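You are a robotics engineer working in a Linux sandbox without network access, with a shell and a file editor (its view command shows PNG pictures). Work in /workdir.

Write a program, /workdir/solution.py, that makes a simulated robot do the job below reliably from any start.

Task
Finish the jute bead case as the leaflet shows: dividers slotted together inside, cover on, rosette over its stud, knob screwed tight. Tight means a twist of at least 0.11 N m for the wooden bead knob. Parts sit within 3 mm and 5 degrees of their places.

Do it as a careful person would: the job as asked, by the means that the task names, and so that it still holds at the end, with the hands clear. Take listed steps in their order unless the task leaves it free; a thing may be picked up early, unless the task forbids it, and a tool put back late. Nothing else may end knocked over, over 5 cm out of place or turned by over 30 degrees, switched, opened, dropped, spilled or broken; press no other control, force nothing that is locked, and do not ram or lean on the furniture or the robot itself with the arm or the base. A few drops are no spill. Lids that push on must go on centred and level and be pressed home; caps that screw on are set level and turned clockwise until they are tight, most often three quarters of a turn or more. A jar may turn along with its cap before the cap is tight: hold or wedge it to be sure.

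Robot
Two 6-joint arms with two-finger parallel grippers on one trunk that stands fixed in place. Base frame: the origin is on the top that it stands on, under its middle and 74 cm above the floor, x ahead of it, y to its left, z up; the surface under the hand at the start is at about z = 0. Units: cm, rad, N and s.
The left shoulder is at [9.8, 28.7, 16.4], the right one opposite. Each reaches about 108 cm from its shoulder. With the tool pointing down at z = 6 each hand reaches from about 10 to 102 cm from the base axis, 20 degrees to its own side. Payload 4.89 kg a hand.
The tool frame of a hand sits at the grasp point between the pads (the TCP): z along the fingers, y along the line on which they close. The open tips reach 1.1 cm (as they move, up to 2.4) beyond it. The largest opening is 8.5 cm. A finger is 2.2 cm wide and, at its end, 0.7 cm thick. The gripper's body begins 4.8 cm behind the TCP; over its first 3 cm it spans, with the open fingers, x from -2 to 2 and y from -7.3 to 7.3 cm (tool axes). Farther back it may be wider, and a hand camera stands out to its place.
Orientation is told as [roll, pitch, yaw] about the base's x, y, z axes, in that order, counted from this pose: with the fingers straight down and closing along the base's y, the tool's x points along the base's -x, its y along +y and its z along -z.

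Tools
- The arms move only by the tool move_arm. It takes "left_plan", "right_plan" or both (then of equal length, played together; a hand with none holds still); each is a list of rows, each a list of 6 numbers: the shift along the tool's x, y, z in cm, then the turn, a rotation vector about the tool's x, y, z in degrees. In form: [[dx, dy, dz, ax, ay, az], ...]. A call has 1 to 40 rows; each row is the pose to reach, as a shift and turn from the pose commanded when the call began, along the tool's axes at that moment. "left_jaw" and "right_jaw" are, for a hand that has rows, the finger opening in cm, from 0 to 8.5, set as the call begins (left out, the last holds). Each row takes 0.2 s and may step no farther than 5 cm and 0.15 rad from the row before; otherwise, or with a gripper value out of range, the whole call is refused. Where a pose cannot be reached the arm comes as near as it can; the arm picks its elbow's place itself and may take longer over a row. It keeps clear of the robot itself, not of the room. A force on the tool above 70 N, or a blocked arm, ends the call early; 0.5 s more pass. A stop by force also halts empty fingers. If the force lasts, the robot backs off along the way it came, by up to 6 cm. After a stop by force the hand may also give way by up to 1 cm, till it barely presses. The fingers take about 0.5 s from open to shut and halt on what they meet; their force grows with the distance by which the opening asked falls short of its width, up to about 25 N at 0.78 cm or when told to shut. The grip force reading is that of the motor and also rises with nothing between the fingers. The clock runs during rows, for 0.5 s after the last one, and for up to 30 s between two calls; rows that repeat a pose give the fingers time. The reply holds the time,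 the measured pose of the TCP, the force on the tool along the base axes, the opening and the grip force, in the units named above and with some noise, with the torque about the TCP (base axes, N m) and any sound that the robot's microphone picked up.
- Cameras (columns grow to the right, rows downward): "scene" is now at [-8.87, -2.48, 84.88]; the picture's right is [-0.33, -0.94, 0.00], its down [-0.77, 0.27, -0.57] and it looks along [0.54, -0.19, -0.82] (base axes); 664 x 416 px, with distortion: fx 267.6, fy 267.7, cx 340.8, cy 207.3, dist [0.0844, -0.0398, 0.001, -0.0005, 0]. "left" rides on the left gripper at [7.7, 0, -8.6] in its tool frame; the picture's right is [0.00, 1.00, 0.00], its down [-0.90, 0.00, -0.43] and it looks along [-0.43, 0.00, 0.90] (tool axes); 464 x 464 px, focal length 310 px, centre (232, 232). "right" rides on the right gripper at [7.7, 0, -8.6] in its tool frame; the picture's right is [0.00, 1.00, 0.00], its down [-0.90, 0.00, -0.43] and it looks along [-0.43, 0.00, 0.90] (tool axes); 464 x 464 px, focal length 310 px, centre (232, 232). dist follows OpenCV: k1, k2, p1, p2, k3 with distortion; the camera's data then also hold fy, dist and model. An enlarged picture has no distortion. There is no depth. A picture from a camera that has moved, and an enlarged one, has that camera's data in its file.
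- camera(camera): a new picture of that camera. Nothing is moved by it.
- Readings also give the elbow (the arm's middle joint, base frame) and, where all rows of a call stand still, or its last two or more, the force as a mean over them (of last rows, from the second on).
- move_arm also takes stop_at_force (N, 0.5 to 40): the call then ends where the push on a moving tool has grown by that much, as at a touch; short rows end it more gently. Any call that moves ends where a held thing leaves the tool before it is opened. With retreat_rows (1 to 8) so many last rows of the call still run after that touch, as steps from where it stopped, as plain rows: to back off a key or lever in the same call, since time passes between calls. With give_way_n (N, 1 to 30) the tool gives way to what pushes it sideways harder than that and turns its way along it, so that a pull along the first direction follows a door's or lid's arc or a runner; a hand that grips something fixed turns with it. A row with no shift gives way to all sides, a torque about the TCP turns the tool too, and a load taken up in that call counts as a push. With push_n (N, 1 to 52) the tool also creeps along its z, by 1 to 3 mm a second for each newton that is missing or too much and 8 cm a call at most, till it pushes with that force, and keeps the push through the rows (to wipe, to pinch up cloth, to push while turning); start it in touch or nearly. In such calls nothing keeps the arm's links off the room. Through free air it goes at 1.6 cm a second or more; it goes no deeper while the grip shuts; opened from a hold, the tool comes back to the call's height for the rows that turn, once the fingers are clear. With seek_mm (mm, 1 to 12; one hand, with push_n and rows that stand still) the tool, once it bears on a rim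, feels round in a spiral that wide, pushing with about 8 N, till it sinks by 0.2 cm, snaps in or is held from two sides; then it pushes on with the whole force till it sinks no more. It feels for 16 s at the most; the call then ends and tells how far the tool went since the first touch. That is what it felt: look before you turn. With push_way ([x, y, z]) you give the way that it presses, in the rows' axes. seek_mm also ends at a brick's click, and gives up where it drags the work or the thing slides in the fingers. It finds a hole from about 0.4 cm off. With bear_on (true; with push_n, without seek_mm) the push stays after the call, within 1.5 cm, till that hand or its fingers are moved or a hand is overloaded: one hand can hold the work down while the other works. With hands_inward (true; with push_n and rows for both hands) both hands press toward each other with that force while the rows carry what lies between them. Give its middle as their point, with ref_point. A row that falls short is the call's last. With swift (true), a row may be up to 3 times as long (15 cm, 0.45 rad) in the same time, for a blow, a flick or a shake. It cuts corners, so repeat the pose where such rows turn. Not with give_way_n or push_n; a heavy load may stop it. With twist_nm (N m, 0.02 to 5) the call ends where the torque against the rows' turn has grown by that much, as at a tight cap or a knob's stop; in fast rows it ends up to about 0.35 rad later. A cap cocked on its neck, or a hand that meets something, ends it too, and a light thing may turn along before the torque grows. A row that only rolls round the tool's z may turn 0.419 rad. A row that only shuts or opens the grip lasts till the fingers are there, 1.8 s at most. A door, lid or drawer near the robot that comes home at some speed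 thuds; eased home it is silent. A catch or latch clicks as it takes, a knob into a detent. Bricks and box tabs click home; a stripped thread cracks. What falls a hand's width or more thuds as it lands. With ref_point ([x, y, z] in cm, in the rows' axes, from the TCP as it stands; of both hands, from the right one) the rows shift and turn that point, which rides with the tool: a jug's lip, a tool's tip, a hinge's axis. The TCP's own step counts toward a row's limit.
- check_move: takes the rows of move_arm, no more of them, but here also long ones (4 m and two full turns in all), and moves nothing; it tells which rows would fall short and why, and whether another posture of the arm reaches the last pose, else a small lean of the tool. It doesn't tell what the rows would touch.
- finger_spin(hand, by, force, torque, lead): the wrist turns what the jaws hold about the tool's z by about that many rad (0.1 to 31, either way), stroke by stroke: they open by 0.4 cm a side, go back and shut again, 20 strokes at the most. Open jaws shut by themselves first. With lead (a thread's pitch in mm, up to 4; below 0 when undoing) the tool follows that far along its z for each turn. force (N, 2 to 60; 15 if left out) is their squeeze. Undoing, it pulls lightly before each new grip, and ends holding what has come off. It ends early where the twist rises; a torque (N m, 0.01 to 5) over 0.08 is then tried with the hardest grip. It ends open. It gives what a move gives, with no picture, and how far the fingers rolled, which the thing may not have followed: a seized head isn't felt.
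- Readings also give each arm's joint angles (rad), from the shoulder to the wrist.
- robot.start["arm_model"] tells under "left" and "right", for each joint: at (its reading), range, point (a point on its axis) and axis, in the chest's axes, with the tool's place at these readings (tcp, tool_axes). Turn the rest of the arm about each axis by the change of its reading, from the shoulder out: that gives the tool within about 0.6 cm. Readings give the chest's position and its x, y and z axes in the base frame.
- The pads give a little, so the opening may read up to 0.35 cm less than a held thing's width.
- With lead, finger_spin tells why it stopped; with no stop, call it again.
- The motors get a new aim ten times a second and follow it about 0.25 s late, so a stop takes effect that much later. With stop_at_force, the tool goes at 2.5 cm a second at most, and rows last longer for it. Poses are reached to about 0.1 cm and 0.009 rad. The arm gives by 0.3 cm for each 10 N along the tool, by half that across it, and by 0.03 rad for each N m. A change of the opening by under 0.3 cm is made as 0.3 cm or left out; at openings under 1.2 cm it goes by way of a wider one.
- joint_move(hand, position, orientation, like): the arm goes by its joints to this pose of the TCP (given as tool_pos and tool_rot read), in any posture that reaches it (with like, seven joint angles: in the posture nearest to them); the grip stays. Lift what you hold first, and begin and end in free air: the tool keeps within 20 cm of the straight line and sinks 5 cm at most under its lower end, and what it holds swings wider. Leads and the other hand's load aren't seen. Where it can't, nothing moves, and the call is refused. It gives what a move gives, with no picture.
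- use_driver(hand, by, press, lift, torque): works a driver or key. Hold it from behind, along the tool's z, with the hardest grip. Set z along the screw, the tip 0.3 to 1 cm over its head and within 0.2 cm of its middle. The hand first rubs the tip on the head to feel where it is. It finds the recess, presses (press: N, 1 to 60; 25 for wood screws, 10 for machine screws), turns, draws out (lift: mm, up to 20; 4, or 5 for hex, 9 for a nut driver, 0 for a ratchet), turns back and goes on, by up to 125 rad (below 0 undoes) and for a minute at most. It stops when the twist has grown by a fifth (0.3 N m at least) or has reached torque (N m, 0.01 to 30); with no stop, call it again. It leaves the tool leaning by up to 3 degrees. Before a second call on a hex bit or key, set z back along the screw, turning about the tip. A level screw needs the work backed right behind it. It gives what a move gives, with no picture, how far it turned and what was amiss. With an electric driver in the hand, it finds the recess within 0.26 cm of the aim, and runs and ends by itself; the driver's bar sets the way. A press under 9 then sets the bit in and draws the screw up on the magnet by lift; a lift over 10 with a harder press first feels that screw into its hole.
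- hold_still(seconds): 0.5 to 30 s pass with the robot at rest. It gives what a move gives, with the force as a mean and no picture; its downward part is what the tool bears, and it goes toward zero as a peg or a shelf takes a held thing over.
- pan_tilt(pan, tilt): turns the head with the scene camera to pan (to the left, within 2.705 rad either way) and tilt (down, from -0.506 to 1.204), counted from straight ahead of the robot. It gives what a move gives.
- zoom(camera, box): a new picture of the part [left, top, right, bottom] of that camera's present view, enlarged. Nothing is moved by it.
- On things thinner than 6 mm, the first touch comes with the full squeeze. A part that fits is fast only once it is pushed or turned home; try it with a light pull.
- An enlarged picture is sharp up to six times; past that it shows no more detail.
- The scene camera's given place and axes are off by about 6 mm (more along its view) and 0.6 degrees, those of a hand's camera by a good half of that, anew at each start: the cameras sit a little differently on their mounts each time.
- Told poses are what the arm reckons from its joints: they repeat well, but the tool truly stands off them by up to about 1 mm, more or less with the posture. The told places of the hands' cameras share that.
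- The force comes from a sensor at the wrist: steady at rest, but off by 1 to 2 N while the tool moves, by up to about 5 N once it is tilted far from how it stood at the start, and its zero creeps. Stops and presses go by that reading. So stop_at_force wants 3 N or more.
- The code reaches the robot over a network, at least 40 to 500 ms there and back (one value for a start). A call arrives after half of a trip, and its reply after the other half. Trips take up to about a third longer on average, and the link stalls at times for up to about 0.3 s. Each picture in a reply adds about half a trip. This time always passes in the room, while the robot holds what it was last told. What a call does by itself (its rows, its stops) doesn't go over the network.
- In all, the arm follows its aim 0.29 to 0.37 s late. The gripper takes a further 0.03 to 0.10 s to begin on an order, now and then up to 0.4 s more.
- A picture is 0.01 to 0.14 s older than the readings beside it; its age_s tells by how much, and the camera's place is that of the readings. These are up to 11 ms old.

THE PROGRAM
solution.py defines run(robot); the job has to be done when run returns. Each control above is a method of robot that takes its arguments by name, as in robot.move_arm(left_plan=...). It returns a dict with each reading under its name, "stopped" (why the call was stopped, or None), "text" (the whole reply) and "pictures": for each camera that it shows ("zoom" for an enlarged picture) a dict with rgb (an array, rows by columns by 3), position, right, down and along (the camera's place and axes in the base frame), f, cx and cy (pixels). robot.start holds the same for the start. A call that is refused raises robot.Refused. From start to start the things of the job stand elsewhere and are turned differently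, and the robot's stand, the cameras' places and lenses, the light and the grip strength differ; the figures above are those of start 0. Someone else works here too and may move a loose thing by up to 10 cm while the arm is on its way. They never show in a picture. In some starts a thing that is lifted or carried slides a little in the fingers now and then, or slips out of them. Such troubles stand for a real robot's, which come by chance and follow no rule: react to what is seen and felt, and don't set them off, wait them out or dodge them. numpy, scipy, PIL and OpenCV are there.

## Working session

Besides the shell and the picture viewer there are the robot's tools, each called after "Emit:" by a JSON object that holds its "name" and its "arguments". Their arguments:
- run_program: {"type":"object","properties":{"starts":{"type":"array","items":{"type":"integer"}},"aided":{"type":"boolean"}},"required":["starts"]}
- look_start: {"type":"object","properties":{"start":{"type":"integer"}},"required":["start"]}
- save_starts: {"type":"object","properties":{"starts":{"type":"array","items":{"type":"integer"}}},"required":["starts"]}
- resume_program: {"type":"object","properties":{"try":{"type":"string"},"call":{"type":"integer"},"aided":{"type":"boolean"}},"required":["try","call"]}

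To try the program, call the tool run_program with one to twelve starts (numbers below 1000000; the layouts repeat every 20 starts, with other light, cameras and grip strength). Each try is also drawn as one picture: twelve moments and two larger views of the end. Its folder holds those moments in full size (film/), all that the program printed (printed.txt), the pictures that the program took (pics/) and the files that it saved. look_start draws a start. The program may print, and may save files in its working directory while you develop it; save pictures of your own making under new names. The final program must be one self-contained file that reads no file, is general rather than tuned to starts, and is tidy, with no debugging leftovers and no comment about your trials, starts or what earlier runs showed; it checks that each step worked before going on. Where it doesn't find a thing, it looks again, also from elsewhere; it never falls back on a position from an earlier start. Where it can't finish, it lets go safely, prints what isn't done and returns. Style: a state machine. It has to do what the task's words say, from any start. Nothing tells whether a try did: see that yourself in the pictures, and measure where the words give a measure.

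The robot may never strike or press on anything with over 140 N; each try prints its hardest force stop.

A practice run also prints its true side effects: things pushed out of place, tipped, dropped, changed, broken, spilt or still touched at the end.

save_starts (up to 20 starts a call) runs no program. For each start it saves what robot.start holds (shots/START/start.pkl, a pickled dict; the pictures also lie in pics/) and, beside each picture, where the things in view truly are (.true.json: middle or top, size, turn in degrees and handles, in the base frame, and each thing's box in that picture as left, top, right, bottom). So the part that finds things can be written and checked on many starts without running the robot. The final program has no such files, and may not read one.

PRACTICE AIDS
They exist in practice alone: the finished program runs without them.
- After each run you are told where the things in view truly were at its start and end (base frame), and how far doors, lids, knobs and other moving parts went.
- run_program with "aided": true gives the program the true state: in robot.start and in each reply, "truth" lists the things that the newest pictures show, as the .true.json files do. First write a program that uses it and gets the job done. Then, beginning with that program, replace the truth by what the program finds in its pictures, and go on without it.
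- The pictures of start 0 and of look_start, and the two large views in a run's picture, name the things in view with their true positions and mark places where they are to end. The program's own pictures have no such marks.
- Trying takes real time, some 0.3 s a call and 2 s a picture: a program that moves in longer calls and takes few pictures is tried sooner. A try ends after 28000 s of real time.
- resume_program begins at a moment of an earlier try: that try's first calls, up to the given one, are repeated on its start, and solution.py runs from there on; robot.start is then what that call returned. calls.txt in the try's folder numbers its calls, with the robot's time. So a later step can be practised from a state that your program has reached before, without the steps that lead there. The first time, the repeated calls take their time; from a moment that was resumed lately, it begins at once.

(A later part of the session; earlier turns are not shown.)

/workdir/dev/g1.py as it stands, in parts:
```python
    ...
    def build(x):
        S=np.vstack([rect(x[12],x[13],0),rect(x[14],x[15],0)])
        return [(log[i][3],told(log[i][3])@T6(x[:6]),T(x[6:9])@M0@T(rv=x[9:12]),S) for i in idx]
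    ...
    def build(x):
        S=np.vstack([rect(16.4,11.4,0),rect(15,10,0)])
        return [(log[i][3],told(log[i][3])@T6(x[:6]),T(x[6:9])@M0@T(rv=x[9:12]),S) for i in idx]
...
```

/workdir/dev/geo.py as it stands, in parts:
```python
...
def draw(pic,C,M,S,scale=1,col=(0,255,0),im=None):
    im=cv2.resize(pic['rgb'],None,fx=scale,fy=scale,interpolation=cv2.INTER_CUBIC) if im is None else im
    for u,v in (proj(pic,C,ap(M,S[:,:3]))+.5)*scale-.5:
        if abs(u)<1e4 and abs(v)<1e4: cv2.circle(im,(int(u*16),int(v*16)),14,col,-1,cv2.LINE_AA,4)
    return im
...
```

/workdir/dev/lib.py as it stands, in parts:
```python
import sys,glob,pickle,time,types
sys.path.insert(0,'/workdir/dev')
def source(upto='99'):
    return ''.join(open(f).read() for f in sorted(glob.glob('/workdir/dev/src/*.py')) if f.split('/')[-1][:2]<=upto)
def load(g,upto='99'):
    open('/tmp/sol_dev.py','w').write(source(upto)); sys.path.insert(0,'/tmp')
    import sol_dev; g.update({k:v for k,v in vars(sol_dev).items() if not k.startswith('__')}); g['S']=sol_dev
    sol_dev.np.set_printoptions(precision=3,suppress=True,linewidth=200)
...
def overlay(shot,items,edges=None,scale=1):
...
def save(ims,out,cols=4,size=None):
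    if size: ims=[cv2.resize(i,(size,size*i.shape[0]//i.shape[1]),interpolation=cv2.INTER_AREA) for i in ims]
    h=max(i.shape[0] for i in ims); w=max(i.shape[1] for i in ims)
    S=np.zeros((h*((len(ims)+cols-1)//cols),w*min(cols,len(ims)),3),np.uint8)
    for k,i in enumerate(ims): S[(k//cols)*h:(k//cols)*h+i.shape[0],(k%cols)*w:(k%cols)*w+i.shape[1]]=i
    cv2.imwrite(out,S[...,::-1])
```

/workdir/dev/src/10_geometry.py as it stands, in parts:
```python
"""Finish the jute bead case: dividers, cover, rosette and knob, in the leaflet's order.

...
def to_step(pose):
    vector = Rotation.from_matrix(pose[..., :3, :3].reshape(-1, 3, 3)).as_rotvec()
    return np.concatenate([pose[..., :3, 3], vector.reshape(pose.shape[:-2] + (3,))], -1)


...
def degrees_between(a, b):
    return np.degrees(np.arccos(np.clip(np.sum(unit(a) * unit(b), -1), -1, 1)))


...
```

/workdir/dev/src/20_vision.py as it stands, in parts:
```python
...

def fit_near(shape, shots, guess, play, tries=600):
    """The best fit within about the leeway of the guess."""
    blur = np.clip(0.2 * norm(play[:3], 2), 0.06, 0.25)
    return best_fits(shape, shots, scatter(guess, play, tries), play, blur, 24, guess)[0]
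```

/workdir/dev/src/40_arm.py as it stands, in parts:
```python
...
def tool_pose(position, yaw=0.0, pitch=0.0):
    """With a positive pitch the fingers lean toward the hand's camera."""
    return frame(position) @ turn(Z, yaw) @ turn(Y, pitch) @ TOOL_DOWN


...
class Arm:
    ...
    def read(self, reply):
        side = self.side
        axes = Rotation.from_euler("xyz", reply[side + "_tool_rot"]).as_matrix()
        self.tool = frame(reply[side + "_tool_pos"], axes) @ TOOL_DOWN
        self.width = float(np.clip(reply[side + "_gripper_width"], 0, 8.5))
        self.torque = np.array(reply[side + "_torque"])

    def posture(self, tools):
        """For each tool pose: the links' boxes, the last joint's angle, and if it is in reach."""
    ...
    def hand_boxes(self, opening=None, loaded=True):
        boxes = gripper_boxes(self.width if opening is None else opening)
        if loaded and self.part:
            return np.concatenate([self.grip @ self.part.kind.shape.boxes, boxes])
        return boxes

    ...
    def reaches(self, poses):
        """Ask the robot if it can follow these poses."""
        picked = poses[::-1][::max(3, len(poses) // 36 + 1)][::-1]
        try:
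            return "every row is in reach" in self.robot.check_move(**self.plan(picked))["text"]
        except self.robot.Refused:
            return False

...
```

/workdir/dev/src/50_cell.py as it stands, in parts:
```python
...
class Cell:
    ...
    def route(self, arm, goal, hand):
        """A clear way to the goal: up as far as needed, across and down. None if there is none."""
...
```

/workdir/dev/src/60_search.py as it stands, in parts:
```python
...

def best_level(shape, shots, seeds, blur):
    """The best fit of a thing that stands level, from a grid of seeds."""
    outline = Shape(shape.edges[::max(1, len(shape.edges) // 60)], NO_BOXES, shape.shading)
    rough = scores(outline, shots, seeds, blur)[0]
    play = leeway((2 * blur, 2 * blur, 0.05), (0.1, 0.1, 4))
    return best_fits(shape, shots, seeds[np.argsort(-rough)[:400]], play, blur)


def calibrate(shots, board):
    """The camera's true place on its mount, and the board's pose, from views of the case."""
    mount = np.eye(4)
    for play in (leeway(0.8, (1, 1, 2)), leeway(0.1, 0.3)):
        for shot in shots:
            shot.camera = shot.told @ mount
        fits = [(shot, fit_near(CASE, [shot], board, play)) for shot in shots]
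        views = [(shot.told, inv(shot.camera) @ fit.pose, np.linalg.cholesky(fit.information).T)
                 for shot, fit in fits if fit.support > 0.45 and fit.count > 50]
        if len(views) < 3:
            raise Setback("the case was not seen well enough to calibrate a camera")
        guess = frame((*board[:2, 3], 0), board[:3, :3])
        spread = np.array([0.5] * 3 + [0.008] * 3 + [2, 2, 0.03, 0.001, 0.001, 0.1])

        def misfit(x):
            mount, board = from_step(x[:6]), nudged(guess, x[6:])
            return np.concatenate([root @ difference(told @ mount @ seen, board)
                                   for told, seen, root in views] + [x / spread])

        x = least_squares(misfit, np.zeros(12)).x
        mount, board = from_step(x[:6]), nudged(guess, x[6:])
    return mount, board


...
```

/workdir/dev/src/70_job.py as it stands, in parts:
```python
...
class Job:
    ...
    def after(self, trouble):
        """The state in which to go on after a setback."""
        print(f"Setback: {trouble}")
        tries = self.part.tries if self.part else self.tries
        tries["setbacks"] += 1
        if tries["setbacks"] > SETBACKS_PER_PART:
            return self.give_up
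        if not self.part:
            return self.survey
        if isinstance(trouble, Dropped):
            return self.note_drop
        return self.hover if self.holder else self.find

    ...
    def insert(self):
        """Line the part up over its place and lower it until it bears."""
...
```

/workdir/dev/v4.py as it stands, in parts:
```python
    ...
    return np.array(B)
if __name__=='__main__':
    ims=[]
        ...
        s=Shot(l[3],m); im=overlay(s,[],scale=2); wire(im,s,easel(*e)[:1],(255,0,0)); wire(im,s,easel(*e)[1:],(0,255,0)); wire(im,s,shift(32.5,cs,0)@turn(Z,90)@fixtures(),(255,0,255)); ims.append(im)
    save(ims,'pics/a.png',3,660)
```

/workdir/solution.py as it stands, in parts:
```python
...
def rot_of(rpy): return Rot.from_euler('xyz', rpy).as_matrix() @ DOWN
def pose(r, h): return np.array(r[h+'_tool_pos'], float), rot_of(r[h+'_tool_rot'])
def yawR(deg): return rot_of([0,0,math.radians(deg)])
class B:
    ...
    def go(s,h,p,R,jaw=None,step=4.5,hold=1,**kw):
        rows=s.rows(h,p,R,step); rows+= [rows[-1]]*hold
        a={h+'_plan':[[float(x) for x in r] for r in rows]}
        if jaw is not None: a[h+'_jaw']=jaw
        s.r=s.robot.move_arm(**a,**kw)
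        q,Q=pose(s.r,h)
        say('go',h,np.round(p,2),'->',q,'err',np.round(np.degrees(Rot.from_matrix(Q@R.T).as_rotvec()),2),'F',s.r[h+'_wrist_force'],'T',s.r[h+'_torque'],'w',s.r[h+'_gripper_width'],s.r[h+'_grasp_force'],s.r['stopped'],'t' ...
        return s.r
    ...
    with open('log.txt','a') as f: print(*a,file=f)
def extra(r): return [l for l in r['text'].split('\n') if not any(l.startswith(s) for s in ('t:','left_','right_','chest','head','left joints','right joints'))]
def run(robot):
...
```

```bash
cd /workdir && cat > dev/wrap.py <<'E'


# ===================== DEV WRAPPER =====================
import pickle as _pk, sys as _sys, time as _time, traceback as _tb, contextlib as _cl
np.set_printoptions(precision=2,suppress=True,linewidth=220)
class _Rec:
    def __init__(s,robot): s._r=robot; s.start=robot.start; s.Refused=robot.Refused; s.calls=[]; s.last=robot.start; s.truth=robot.start.get('truth'); s.t=0
    def __getattr__(s,name):
        def call(**kw):
            hook=globals().get('_before')
            if hook: hook(s,name,kw)
            try: r=getattr(s._r,name)(**kw)
            except s.Refused as e:
                s.calls.append((name,kw,str(e))); print('   REFUSED',name,e); raise
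            s.calls.append((name,kw,{k:({c:{a:b for a,b in p.items() if a!='rgb'} for c,p in v.items()} if k=='pictures' else v) for k,v in r.items()}))
            s.truth=r.get('truth',s.truth); s.t=r.get('t',s.t)
            if name not in('camera','zoom','check_move'):
                ex=[l for l in r['text'].split('\n') if not l.startswith(('t:','left_','right_','chest','head','left joints','right joints'))]
                h=kw.get('hand') or ('left' if 'left_plan' in kw else 'right')
                if ex or r['stopped']: print(f'   #{len(s.calls)}',name,h,r[h+'_tool_pos'],'F',r[h+'_wrist_force'],'w',r[h+'_gripper_width'],r['stopped'] or '',' | '.join(ex)[:160].replace('the force on the tool changed by as much as was asked; commanded pose now lies on the row\'s line','touch'))
            elif name=='check_move' and 'every row' not in r['text']: print(f'   #{len(s.calls)} check',r['text'][:110].replace('\n',' '))
            return r
        return call
_REC=None; _FITS=[]
def _name(shape):
    for n,s in (('long',LONG.shape),('short',SHORT.shape),('cover',COVER),('rosette',ROSETTE),('knob',KNOB),('jute',CASE),('leaflet',LEAFLET),('stud',STUD)):
        if shape is s or (shape.boxes is s.boxes and len(s.boxes)): return n
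    return '?'
def _err(n,pose):
    c=pose[:3,3]+pose[:3,2]*{'cover':1.6,'stud':1.6,'jute':3.5,'leaflet':13.3}.get(n,0)+pose[:3,0]*{'leaflet':9.5}.get(n,0)
    T=[t for t in (_REC.truth or []) if {'stud':'cover','jute':'jute bead case'}.get(n,n) in t['name']]
    s=f'{c} tilt {degrees_between(pose[:3,2],Z):.1f} yaw {np.degrees(np.arctan2(pose[1,0],pose[0,0])):.1f}'
    if T:
        t=min(T,key=lambda t:norm(c-t['centre'])); s+=f"  ERR {c-t['centre']} true tilt {t['tilt']} yaw {t['yaw']:.0f}"
    return s
def _note(tag,shape,shots,f):
    n=_name(shape)
    print(f'   #{len(_REC.calls)} f{len(_FITS)} {tag} {n} x{len(shots)}',f'sup {f.support:.2f} n {f.count:.0f} sc {f.score:.0f} {_err(n,f.pose)}' if f else None)
    hook=globals().get('_onfit')
    if hook: hook(len(_FITS),tag,shape,shots,f)
    _FITS.append(None)
def _patch():
    g=globals()
    fn=g['fit_near']
    def fit_near(shape,shots,*a,**k):
        f=fn(shape,shots,*a,**k); who=_sys._getframe(1).f_code.co_name
        if who not in('calibrate','<listcomp>'): _note(who,shape,shots,f)
        return f
    g['fit_near']=fit_near
    bl=g['best_level']
    def best_level(shape,shots,*a,**k):
        f=bl(shape,shots,*a,**k); _note('level',shape,shots,f[0]); return f
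    g['best_level']=best_level
    cal=g['calibrate']
    def calibrate(shots,board):
        m,b=cal(shots,board); s=to_step(m); print('   mount',len(shots),s[:3],np.degrees(s[3:]),'board',_err('jute',b)); return m,b
    g['calibrate']=calibrate
    sp=Job.spot
    def spot(self,part,shots,*a,**k):
        f=sp(self,part,shots,*a,**k); _note('spot',part.kind.shape,shots,f); return f
    Job.spot=spot
    for nm,f in list(vars(Job).items()):
        if callable(f) and nm in _STATES:
            def mk(f,nm):
                def w(self):
                    print(f'[{nm}] {self.part.kind.name if self.part else ""} #{len(_REC.calls)} t={_REC.t} cpu={_time.process_time()-_T0:.0f}')
                    hook=globals().get('_onstate')
                    return (hook and hook(self,nm)) or f(self)
                return w
            setattr(Job,nm,mk(f,nm))
_STATES='survey calibrate take_stock find search grasp close note_drop hover align insert release check screw finish give_up hand_over press tighten review nudge set_down'.split()
_run=run
def run(robot):
    global _REC,_T0
    _T0=_time.process_time(); _REC=_Rec(robot); _patch()
    with open('log.txt','w',buffering=1) as f, _cl.redirect_stdout(f):
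        try: _run(_REC)
        except Exception: _tb.print_exc(file=f)
    st={k:({c:{a:b for a,b in p.items() if a!='rgb'} for c,p in v.items()} if k=='pictures' else v) for k,v in robot.start.items()}
    _pk.dump((st,_REC.calls),open('calls.pkl','wb'))
    L=open('log.txt').read().split('\n')
    print('setbacks',sum(l.startswith('Setback') for l in L),'|',[l for l in L if l][-1][:150])
E
cat > dev/build.sh <<'E'
#!/bin/sh
# build.sh final | dev [extra hook file]
cd /workdir
if [ "$1" = final ]; then cat dev/src/*.py > solution.py; else cat dev/src/*.py dev/wrap.py $2 > solution.py; fi
python3 -m pyflakes solution.py 2>/dev/null | head; python3 -c "import ast;ast.parse(open('solution.py').read())"
E
chmod +x dev/build.sh
cat > dev/replay.py <<'E'
"""replay.py RUN [--cur] [fit numbers to draw...]; replays a recorded run, saving chosen fits to /tmp/fit_N.pkl and pics/a.png"""
import sys,os,glob,pickle,types,numpy as np,cv2
sys.path.insert(0,'/workdir/dev')
import lib
class End(BaseException): pass
class Fake:
    class Refused(Exception): pass
    def __init__(s,run):
        s.run=run; st,s.calls=pickle.load(open(run+'/calls.pkl','rb')); s.n=0; s.start=s.fill(st,0)
    def fill(s,r,n):
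        r=dict(r); r['pictures']={c:dict(p,rgb=cv2.imread(f'{s.run}/pics/{n:03d}_{c}.png')[...,::-1].copy()) for c,p in r.get('pictures',{}).items()}; return r
    def __getattr__(s,name):
        def call(**kw):
            if s.n>=len(s.calls) or s.calls[s.n][0]!=name: print('REPLAY ENDS at',s.n,name); raise End
            r=s.calls[s.n][2]; s.n+=1
            if isinstance(r,str): raise s.Refused(r)
            return s.fill(r,s.n)
        return call
def replay(run,cur=False,onfit=None,onstate=None):
    run=os.path.abspath(run)
    src=lib.source()+open('/workdir/dev/wrap.py').read() if cur else open(run+'/solution.py').read()
    os.makedirs('/tmp/rp',exist_ok=True); open('/tmp/rp/sol_rp.py','w').write(src); sys.path.insert(0,'/tmp/rp'); sys.modules.pop('sol_rp',None); sys.dont_write_bytecode=True
    import sol_rp as m
    if onfit: m._onfit=onfit
    if onstate:
        old=getattr(m,'_onstate',None); m._onstate=lambda j,n: onstate(j,n) or (old and old(j,n))
    cwd=os.getcwd(); os.chdir('/tmp/rp')
    try: m.run(Fake(run))
    except End: pass
    finally: os.chdir(cwd)
    return m
if __name__=='__main__':
    want=[int(a) for a in sys.argv[2:] if a.isdigit()]; ims=[]
    def onfit(i,tag,shape,shots,f):
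        if i in want:
            for s in shots:
                im=lib.overlay(s,[(shape,f.pose)] if f else []); cv2.putText(im,f'f{i} {tag}',(3,14),0,.5,(255,255,0)); ims.append(im)
            if i==max(want): raise End
    replay(sys.argv[1],'--cur' in sys.argv,onfit)
    if ims: lib.save(ims,'pics/a.png',4)
E
dev/build.sh dev; python3 - <<'E'
import sys; sys.path.insert(0,'dev')
from lib import *; load(globals())
st=pickle.load(open('shots/3/start.pkl','rb'))
cell=Cell(types.SimpleNamespace(start=st))
for a in cell.arms:
    l,r,ok=a.posture(a.tool[None]); print(a.base,a.offsets,a.upper,a.fore,a.neck,a.hand,r,st[a.side+'_joint angles'],ok,st[a.side+'_elbow'],l[0,:,:3,3],a.lens[:3,3])
    t=time.time(); R=cell.route(a,tool_pose((36,19*np.sign(a.base[1]),36),0,5),a.hand_boxes()); print(time.time()-t,None if R is None else R[:,:3,3])
print([len(k.grasps) for k in (LONG,SHORT,LID,FLOWER,BEAD)],[len(k.shape.edges) for k in (LONG,SHORT,LID,FLOWER,BEAD)])
E
```

```text
[ 6.01 41.99 16.39] [-13.797  -0.696 -13.399] 42.504930637318715 39.20256359475824 10.00259574525336 24.202002825667062 [0.461] [-0.461, -0.086, 0.0, 1.681, 1.595, 1.571, -0.461] [ True] [3.11, 39.79, 58.7] [[10.524 28.827 37.565]
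 [20.631 48.47  58.241]
 [41.007 51.492 57.742]
 [48.31  48.026 57.742]] [ 7.68  0.02 -8.66]
0.004585742950439453 [[52.79  50.25  33.54 ]
 [52.79  50.25  33.54 ]
 [52.4   46.618 33.764]
 [51.734 43.091 33.987]
 [50.805 39.691 34.211]
 [49.629 36.438 34.435]
 [48.222 33.347 34.658]
 [46.602 30.436 34.882]
 [44.788 27.718 35.105]
 [42.8   25.206 35.329]
 [40.659 22.911 35.553]
 [38.385 20.84  35.776]
 [36.    19.    36.   ]
 [36.    19.    36.   ]
 [36.    19.    36.   ]]
[  6.01 -42.01  16.39] [13.805  0.702 13.4  ] 42.508354977741334 39.19744277190214 9.993920676867887 24.19700204109984 [0.631] [0.63, 0.03, 0.0, 1.504, 1.532, 1.571, 0.63] [ True] [6.59, -40.7, 58.89] [[ -1.633 -30.497  37.635]
 [ 22.409 -29.167  59.629]
 [ 34.482 -12.491  60.377]
 [ 34.774  -4.417  60.377]] [ 7.82  0.01 -8.74]
0.004030704498291016 [[ 38.81   -1.47   36.18 ]
 [ 38.81   -1.47   36.18 ]
 [ 38.779  -5.206  36.144]
 [ 38.472  -8.845  36.108]
 [ 37.9   -12.367  36.072]
 [ 37.072 -15.758  36.036]
 [ 36.    -19.     36.   ]
 [ 36.    -19.     36.   ]
 [ 36.    -19.     36.   ]]
[432, 432, 120, 336, 432] [168, 120, 340, 544, 656]
```

Emit:
{"name": "run_program", "arguments": {"starts": [9], "aided": true}}

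```text
start 9: the program ran to its end; ended at 533 s after 355 calls; force stops 0; side effects: none; picture: runs/013_start9/film.png
truly, at the start (base frame, cm): long card divider middle [32.5, 14.0, 2.8], turned 0.0 degrees; long card divider middle [32.5, 19.5, 2.8], turned 0.0 degrees; short card divider middle [32.5, 25.0, 2.8], turned 0.0 degrees; short card divider middle [32.5, 30.5, 2.8], turned 0.0 degrees; short card divider middle [32.5, 36.0, 2.8], turned 0.0 degrees; bead case cover middle [36.7, -19.7, 3.2], turned -109.0 degrees; pierced rosette middle [22.6, -31.3, 1.4], turned 119.0 degrees; wooden bead knob middle [36.7, -32.1, 1.9], turned 66.0 degrees; bead case leaflet middle [59.3, -8.1, 13.3], turned -90.0 degrees; jute bead case middle [32.5, 0.5, 3.5], turned -90.0 degrees; project board middle [32.5, 0.5, 1.4], turned -90.0 degrees
truly, at the end (base frame, cm): long card divider middle [34.3, 0.4, 3.3], turned -90.0 degrees; long card divider middle [31.5, 10.7, 4.9], turned -53.0 degrees; short card divider middle [32.6, 24.9, 2.8], turned 0.0 degrees; short card divider middle [32.6, 30.4, 2.8], turned 0.0 degrees; short card divider middle [32.6, 35.9, 2.8], turned 0.0 degrees; bead case cover middle [36.8, -19.8, 3.2], turned -109.0 degrees; pierced rosette middle [22.7, -31.3, 1.4], turned 119.0 degrees; wooden bead knob middle [36.7, -32.2, 1.9], turned 66.0 degrees; light switch rocker middle [73.5, -52.0, 45.3], turned to 7.0 degrees (shut -7.0, open 7.0)
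truly, parts that move: light switch rocker turns from -7 (shut) to 7 (open) degrees: 7 at the start, 7 to 7 on the way, 7 at the end
setbacks 14 | Not done: long divider, short divider, short divider, short divider, cover, rosette, knob
```

```bash
cd /workdir && head -90 runs/013_start9/log.txt | cut -c1-190
```

```text
[survey]  #0 t=0 cpu=0
   #8 f0 level jute x1 sup 0.50 n 121 sc 35 [31.44 -0.39  3.54] tilt 0.0 yaw 89.8  ERR [-1.06 -0.89  0.04] true tilt 0 yaw -90
   #8 f1 level jute x1 sup 0.44 n 128 sc 30 [32.79 -0.08  3.44] tilt 0.0 yaw 89.7  ERR [ 0.29 -0.58 -0.06] true tilt 0 yaw -90
   #8 f2 level leaflet x2 sup 0.57 n 79 sc 30 [59.42 -8.72 13.28] tilt 0.0 yaw 0.5  ERR [ 0.12 -0.62 -0.02] true tilt 0 yaw -90
[calibrate]  #8 t=9.9 cpu=2
   mount 4 [ 0.38  0.19 -0.51] [ 0.38  0.03 -0.14] board [32.54  0.49  3.51] tilt 0.1 yaw 89.8  ERR [ 0.04 -0.01  0.01] true tilt 0 yaw -90
   mount 4 [0.27 0.06 0.43] [0.03 0.51 0.11] board [32.53  0.47  3.52] tilt 0.0 yaw 89.8  ERR [ 0.03 -0.03  0.02] true tilt 0 yaw -90
[take_stock]  #34 t=63.9 cpu=5
   #34 f3 level cover x2 sup 0.61 n 191 sc 79 [ 36.68 -19.76   3.21] tilt 0.0 yaw 71.5  ERR [-0.02 -0.06  0.01] true tilt 0 yaw -109
   #34 f4 spot cover x2 sup 0.61 n 191 sc 80 [ 36.66 -19.74   3.28] tilt 0.8 yaw 71.3  ERR [-0.04 -0.04  0.08] true tilt 0 yaw -109
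   #34 f5 spot rosette x2 sup 0.63 n 87 sc 40 [ 22.8  -30.94   3.1 ] tilt 3.8 yaw -2.1  ERR [0.2  0.36 1.7 ] true tilt 0 yaw 119
   #34 f6 spot knob x2 None
[find] long divider #34 t=63.9 cpu=9
   #40 f7 spot long x2 sup 0.64 n 147 sc 64 [33.05 13.98  3.77] tilt 0.9 yaw 179.9  ERR [ 0.55 -0.02  0.97] true tilt 0 yaw 0
[grasp] long divider #40 t=77.0 cpu=10
[close] long divider #42 t=81.7 cpu=11
   #43 f8 close long x1 sup 0.75 n 73 sc 39 [33.05 13.96  3.77] tilt 1.0 yaw 179.9  ERR [ 0.55 -0.04  0.97] true tilt 0 yaw 0
[hover] long divider #47 t=90.4 cpu=11
[align] long divider #49 t=95.1 cpu=11
   #54 f9 measure jute x1 sup 0.70 n 84 sc 43 [32.61  0.35  3.52] tilt 0.0 yaw 89.8  ERR [ 0.01 -0.05  0.02] true tilt 0 yaw -90
   #54 f10 measure jute x1 sup 0.72 n 95 sc 48 [32.63  0.41  3.44] tilt 0.0 yaw 89.8  ERR [ 0.03  0.01 -0.06] true tilt 0 yaw -90
   #54 f11 measure long x2 sup 0.32 n 81 sc 10 [34.21  0.92  8.68] tilt 0.8 yaw 90.0  ERR [-0.19 -0.28  1.18] true tilt 7 yaw -90
Setback: the long divider is not seen in the hand
[hover] long divider #54 t=102.0 cpu=12
[align] long divider #56 t=106.0 cpu=12
   #59 f12 measure jute x1 sup 0.69 n 85 sc 43 [32.62  0.35  3.52] tilt 0.0 yaw 89.8  ERR [ 0.02 -0.05  0.02] true tilt 0 yaw -90
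   #59 f13 measure jute x1 sup 0.71 n 96 sc 48 [32.63  0.4   3.44] tilt 0.0 yaw 89.8  ERR [ 0.03  0.   -0.06] true tilt 0 yaw -90
   #59 f14 measure long x2 sup 0.30 n 82 sc 9 [34.23  0.91  9.01] tilt 1.0 yaw 90.4  ERR [-0.17 -0.29  1.41] true tilt 7 yaw -90
Setback: the long divider is not seen in the hand
[hover] long divider #59 t=108.1 cpu=13
[align] long divider #61 t=112.0 cpu=13
   #64 f15 measure jute x1 sup 0.69 n 85 sc 43 [32.62  0.35  3.52] tilt 0.0 yaw 89.8  ERR [ 0.02 -0.05  0.02] true tilt 0 yaw -90
   #64 f16 measure jute x1 sup 0.71 n 96 sc 48 [32.63  0.4   3.44] tilt 0.0 yaw 89.8  ERR [ 0.03  0.   -0.06] true tilt 0 yaw -90
   #64 f17 measure long x2 sup 0.31 n 82 sc 10 [34.23  0.89  8.76] tilt 0.8 yaw 90.4  ERR [-0.07 -0.31  1.16] true tilt 6 yaw -90
Setback: the long divider is not seen in the hand
[hover] long divider #64 t=114.0 cpu=14
[align] long divider #66 t=117.5 cpu=14
   #69 f18 measure jute x1 sup 0.65 n 85 sc 39 [32.59  0.34  3.52] tilt 0.0 yaw 89.8  ERR [-0.01 -0.06  0.02] true tilt 0 yaw -90
   #69 f19 measure jute x1 sup 0.71 n 95 sc 48 [32.62  0.4   3.44] tilt 0.0 yaw 89.8  ERR [ 0.02  0.   -0.06] true tilt 0 yaw -90
   #69 f20 measure long x2 sup 0.31 n 85 sc 9 [34.22  0.97  8.39] tilt 6.9 yaw 90.5  ERR [-0.08 -0.23  0.89] true tilt 6 yaw -90
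Setback: the long divider is not seen in the hand
[hover] long divider #69 t=119.4 cpu=15
[align] long divider #71 t=122.9 cpu=15
   #74 f21 measure jute x1 sup 0.70 n 85 sc 44 [32.58  0.34  3.52] tilt 0.0 yaw 89.8  ERR [-0.02 -0.06  0.02] true tilt 0 yaw -90
   #74 f22 measure jute x1 sup 0.72 n 95 sc 48 [32.63  0.4   3.44] tilt 0.0 yaw 89.8  ERR [ 0.03  0.   -0.06] true tilt 0 yaw -90
   #74 f23 measure long x2 sup 0.33 n 84 sc 11 [34.28  1.04  8.05] tilt 7.7 yaw 89.1  ERR [-0.02 -0.16  0.45] true tilt 5 yaw -90
[insert] long divider #74 t=124.8 cpu=16
   #78 move_arm left [34.24, 0.22, 7.52] F [-0.3, 0.0, -0.2] w 0.23 stopped in row 19 (left hand): the force on the tool changed by as much as was asked; the commanded pose now lies on the r
Setback: the long divider stuck 0.6 cm over its place
[hover] long divider #79 t=137.0 cpu=16
[align] long divider #81 t=139.5 cpu=16
   #84 f24 measure jute x1 sup 0.59 n 96 sc 38 [32.52  0.5   3.52] tilt 0.0 yaw 90.0  ERR [-0.08 -0.    0.02] true tilt 0 yaw -90
   #84 f25 measure jute x1 sup 0.69 n 98 sc 46 [32.57  0.5   3.44] tilt 0.0 yaw 90.0  ERR [-0.03 -0.   -0.06] true tilt 0 yaw -90
   #84 f26 measure long x2 sup 0.53 n 96 sc 31 [34.2   0.65  8.46] tilt 0.7 yaw 90.3  ERR [ 0.   -0.05  0.06] true tilt 1 yaw -89
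[insert] long divider #84 t=141.6 cpu=17
   #86 move_arm left [34.19, 0.17, 7.35] F [-0.4, -0.3, 1.0] w 0.23 stopped in row 21 (left hand): the force on the tool changed by as much as was asked; the commanded pose now lies on the r
[release] long divider #86 t=149.4 cpu=17
[check] long divider #88 t=153.1 cpu=17
   #90 f27 check long x2 sup 0.69 n 138 sc 67 [34.3   0.49  3.27] tilt 0.2 yaw 90.1  ERR [-0.   -0.01 -0.03] true tilt 0 yaw -90
long divider: 0.08 cm and 0.3 degrees from its place
[find] long divider #90 t=153.1 cpu=18
   #96 f28 spot long x2 sup 0.58 n 142 sc 54 [33.08 19.46  3.88] tilt 1.6 yaw 179.9  ERR [ 0.58 -0.04  1.08] true tilt 0 yaw 0
[grasp] long divider #96 t=161.2 cpu=19
[close] long divider #98 t=166.5 cpu=19
   #99 f29 close long x1 sup 0.70 n 72 sc 35 [33.08 19.42  3.88] tilt 1.7 yaw 179.9  ERR [ 0.58 -0.08  1.08] true tilt 0 yaw 0
[hover] long divider #103 t=175.3 cpu=19
   #105 move_arm left [31.89, 3.63, 11.51] F [-0.2, 0.8, 0.3] w 0.0 stopped in row 13 (left hand): the held thing left the tool; the commanded pose is now the measured one stopped in row 13 
Setback: the long divider slipped out of the left hand
[note_drop] long divider #105 t=179.1 cpu=19
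[search] long divider #107 t=182.8 cpu=19
   #113 f30 spot long x2 None
   #119 f31 spot long x2 None
   #126 f32 spot long x2 None
   #132 f33 spot long x2 None
   #138 f34 spot long x2 None
Setback: the long divider was not found
[find] long divider #138 t=227.9 cpu=21
[search] long divider #138 t=227.9 cpu=21
   #144 f35 spot long x2 None
   #150 f36 spot long x2 None
   #157 f37 spot long x2 None
   #163 f38 spot long x2 None
   #169 f39 spot long x2 None
Setback: the long divider was not found
[find] long divider #169 t=271.4 cpu=22
[search] long divider #169 t=271.4 cpu=22
   #175 f40 spot long x2 None
   #181 f41 spot long x2 None
   #188 f42 spot long x2 None
   #194 f43 spot long x2 None
```

```bash
cd /workdir && python3 dev/replay.py runs/013_start9 5 7 11 26 >/dev/null; echo
```

```text
[ WARN:0@0.906] global loadsave.cpp:275 findDecoder imread_('/workdir/runs/013_start9/pics/005_left.png'): can't open/read file: check file path/integrity
```

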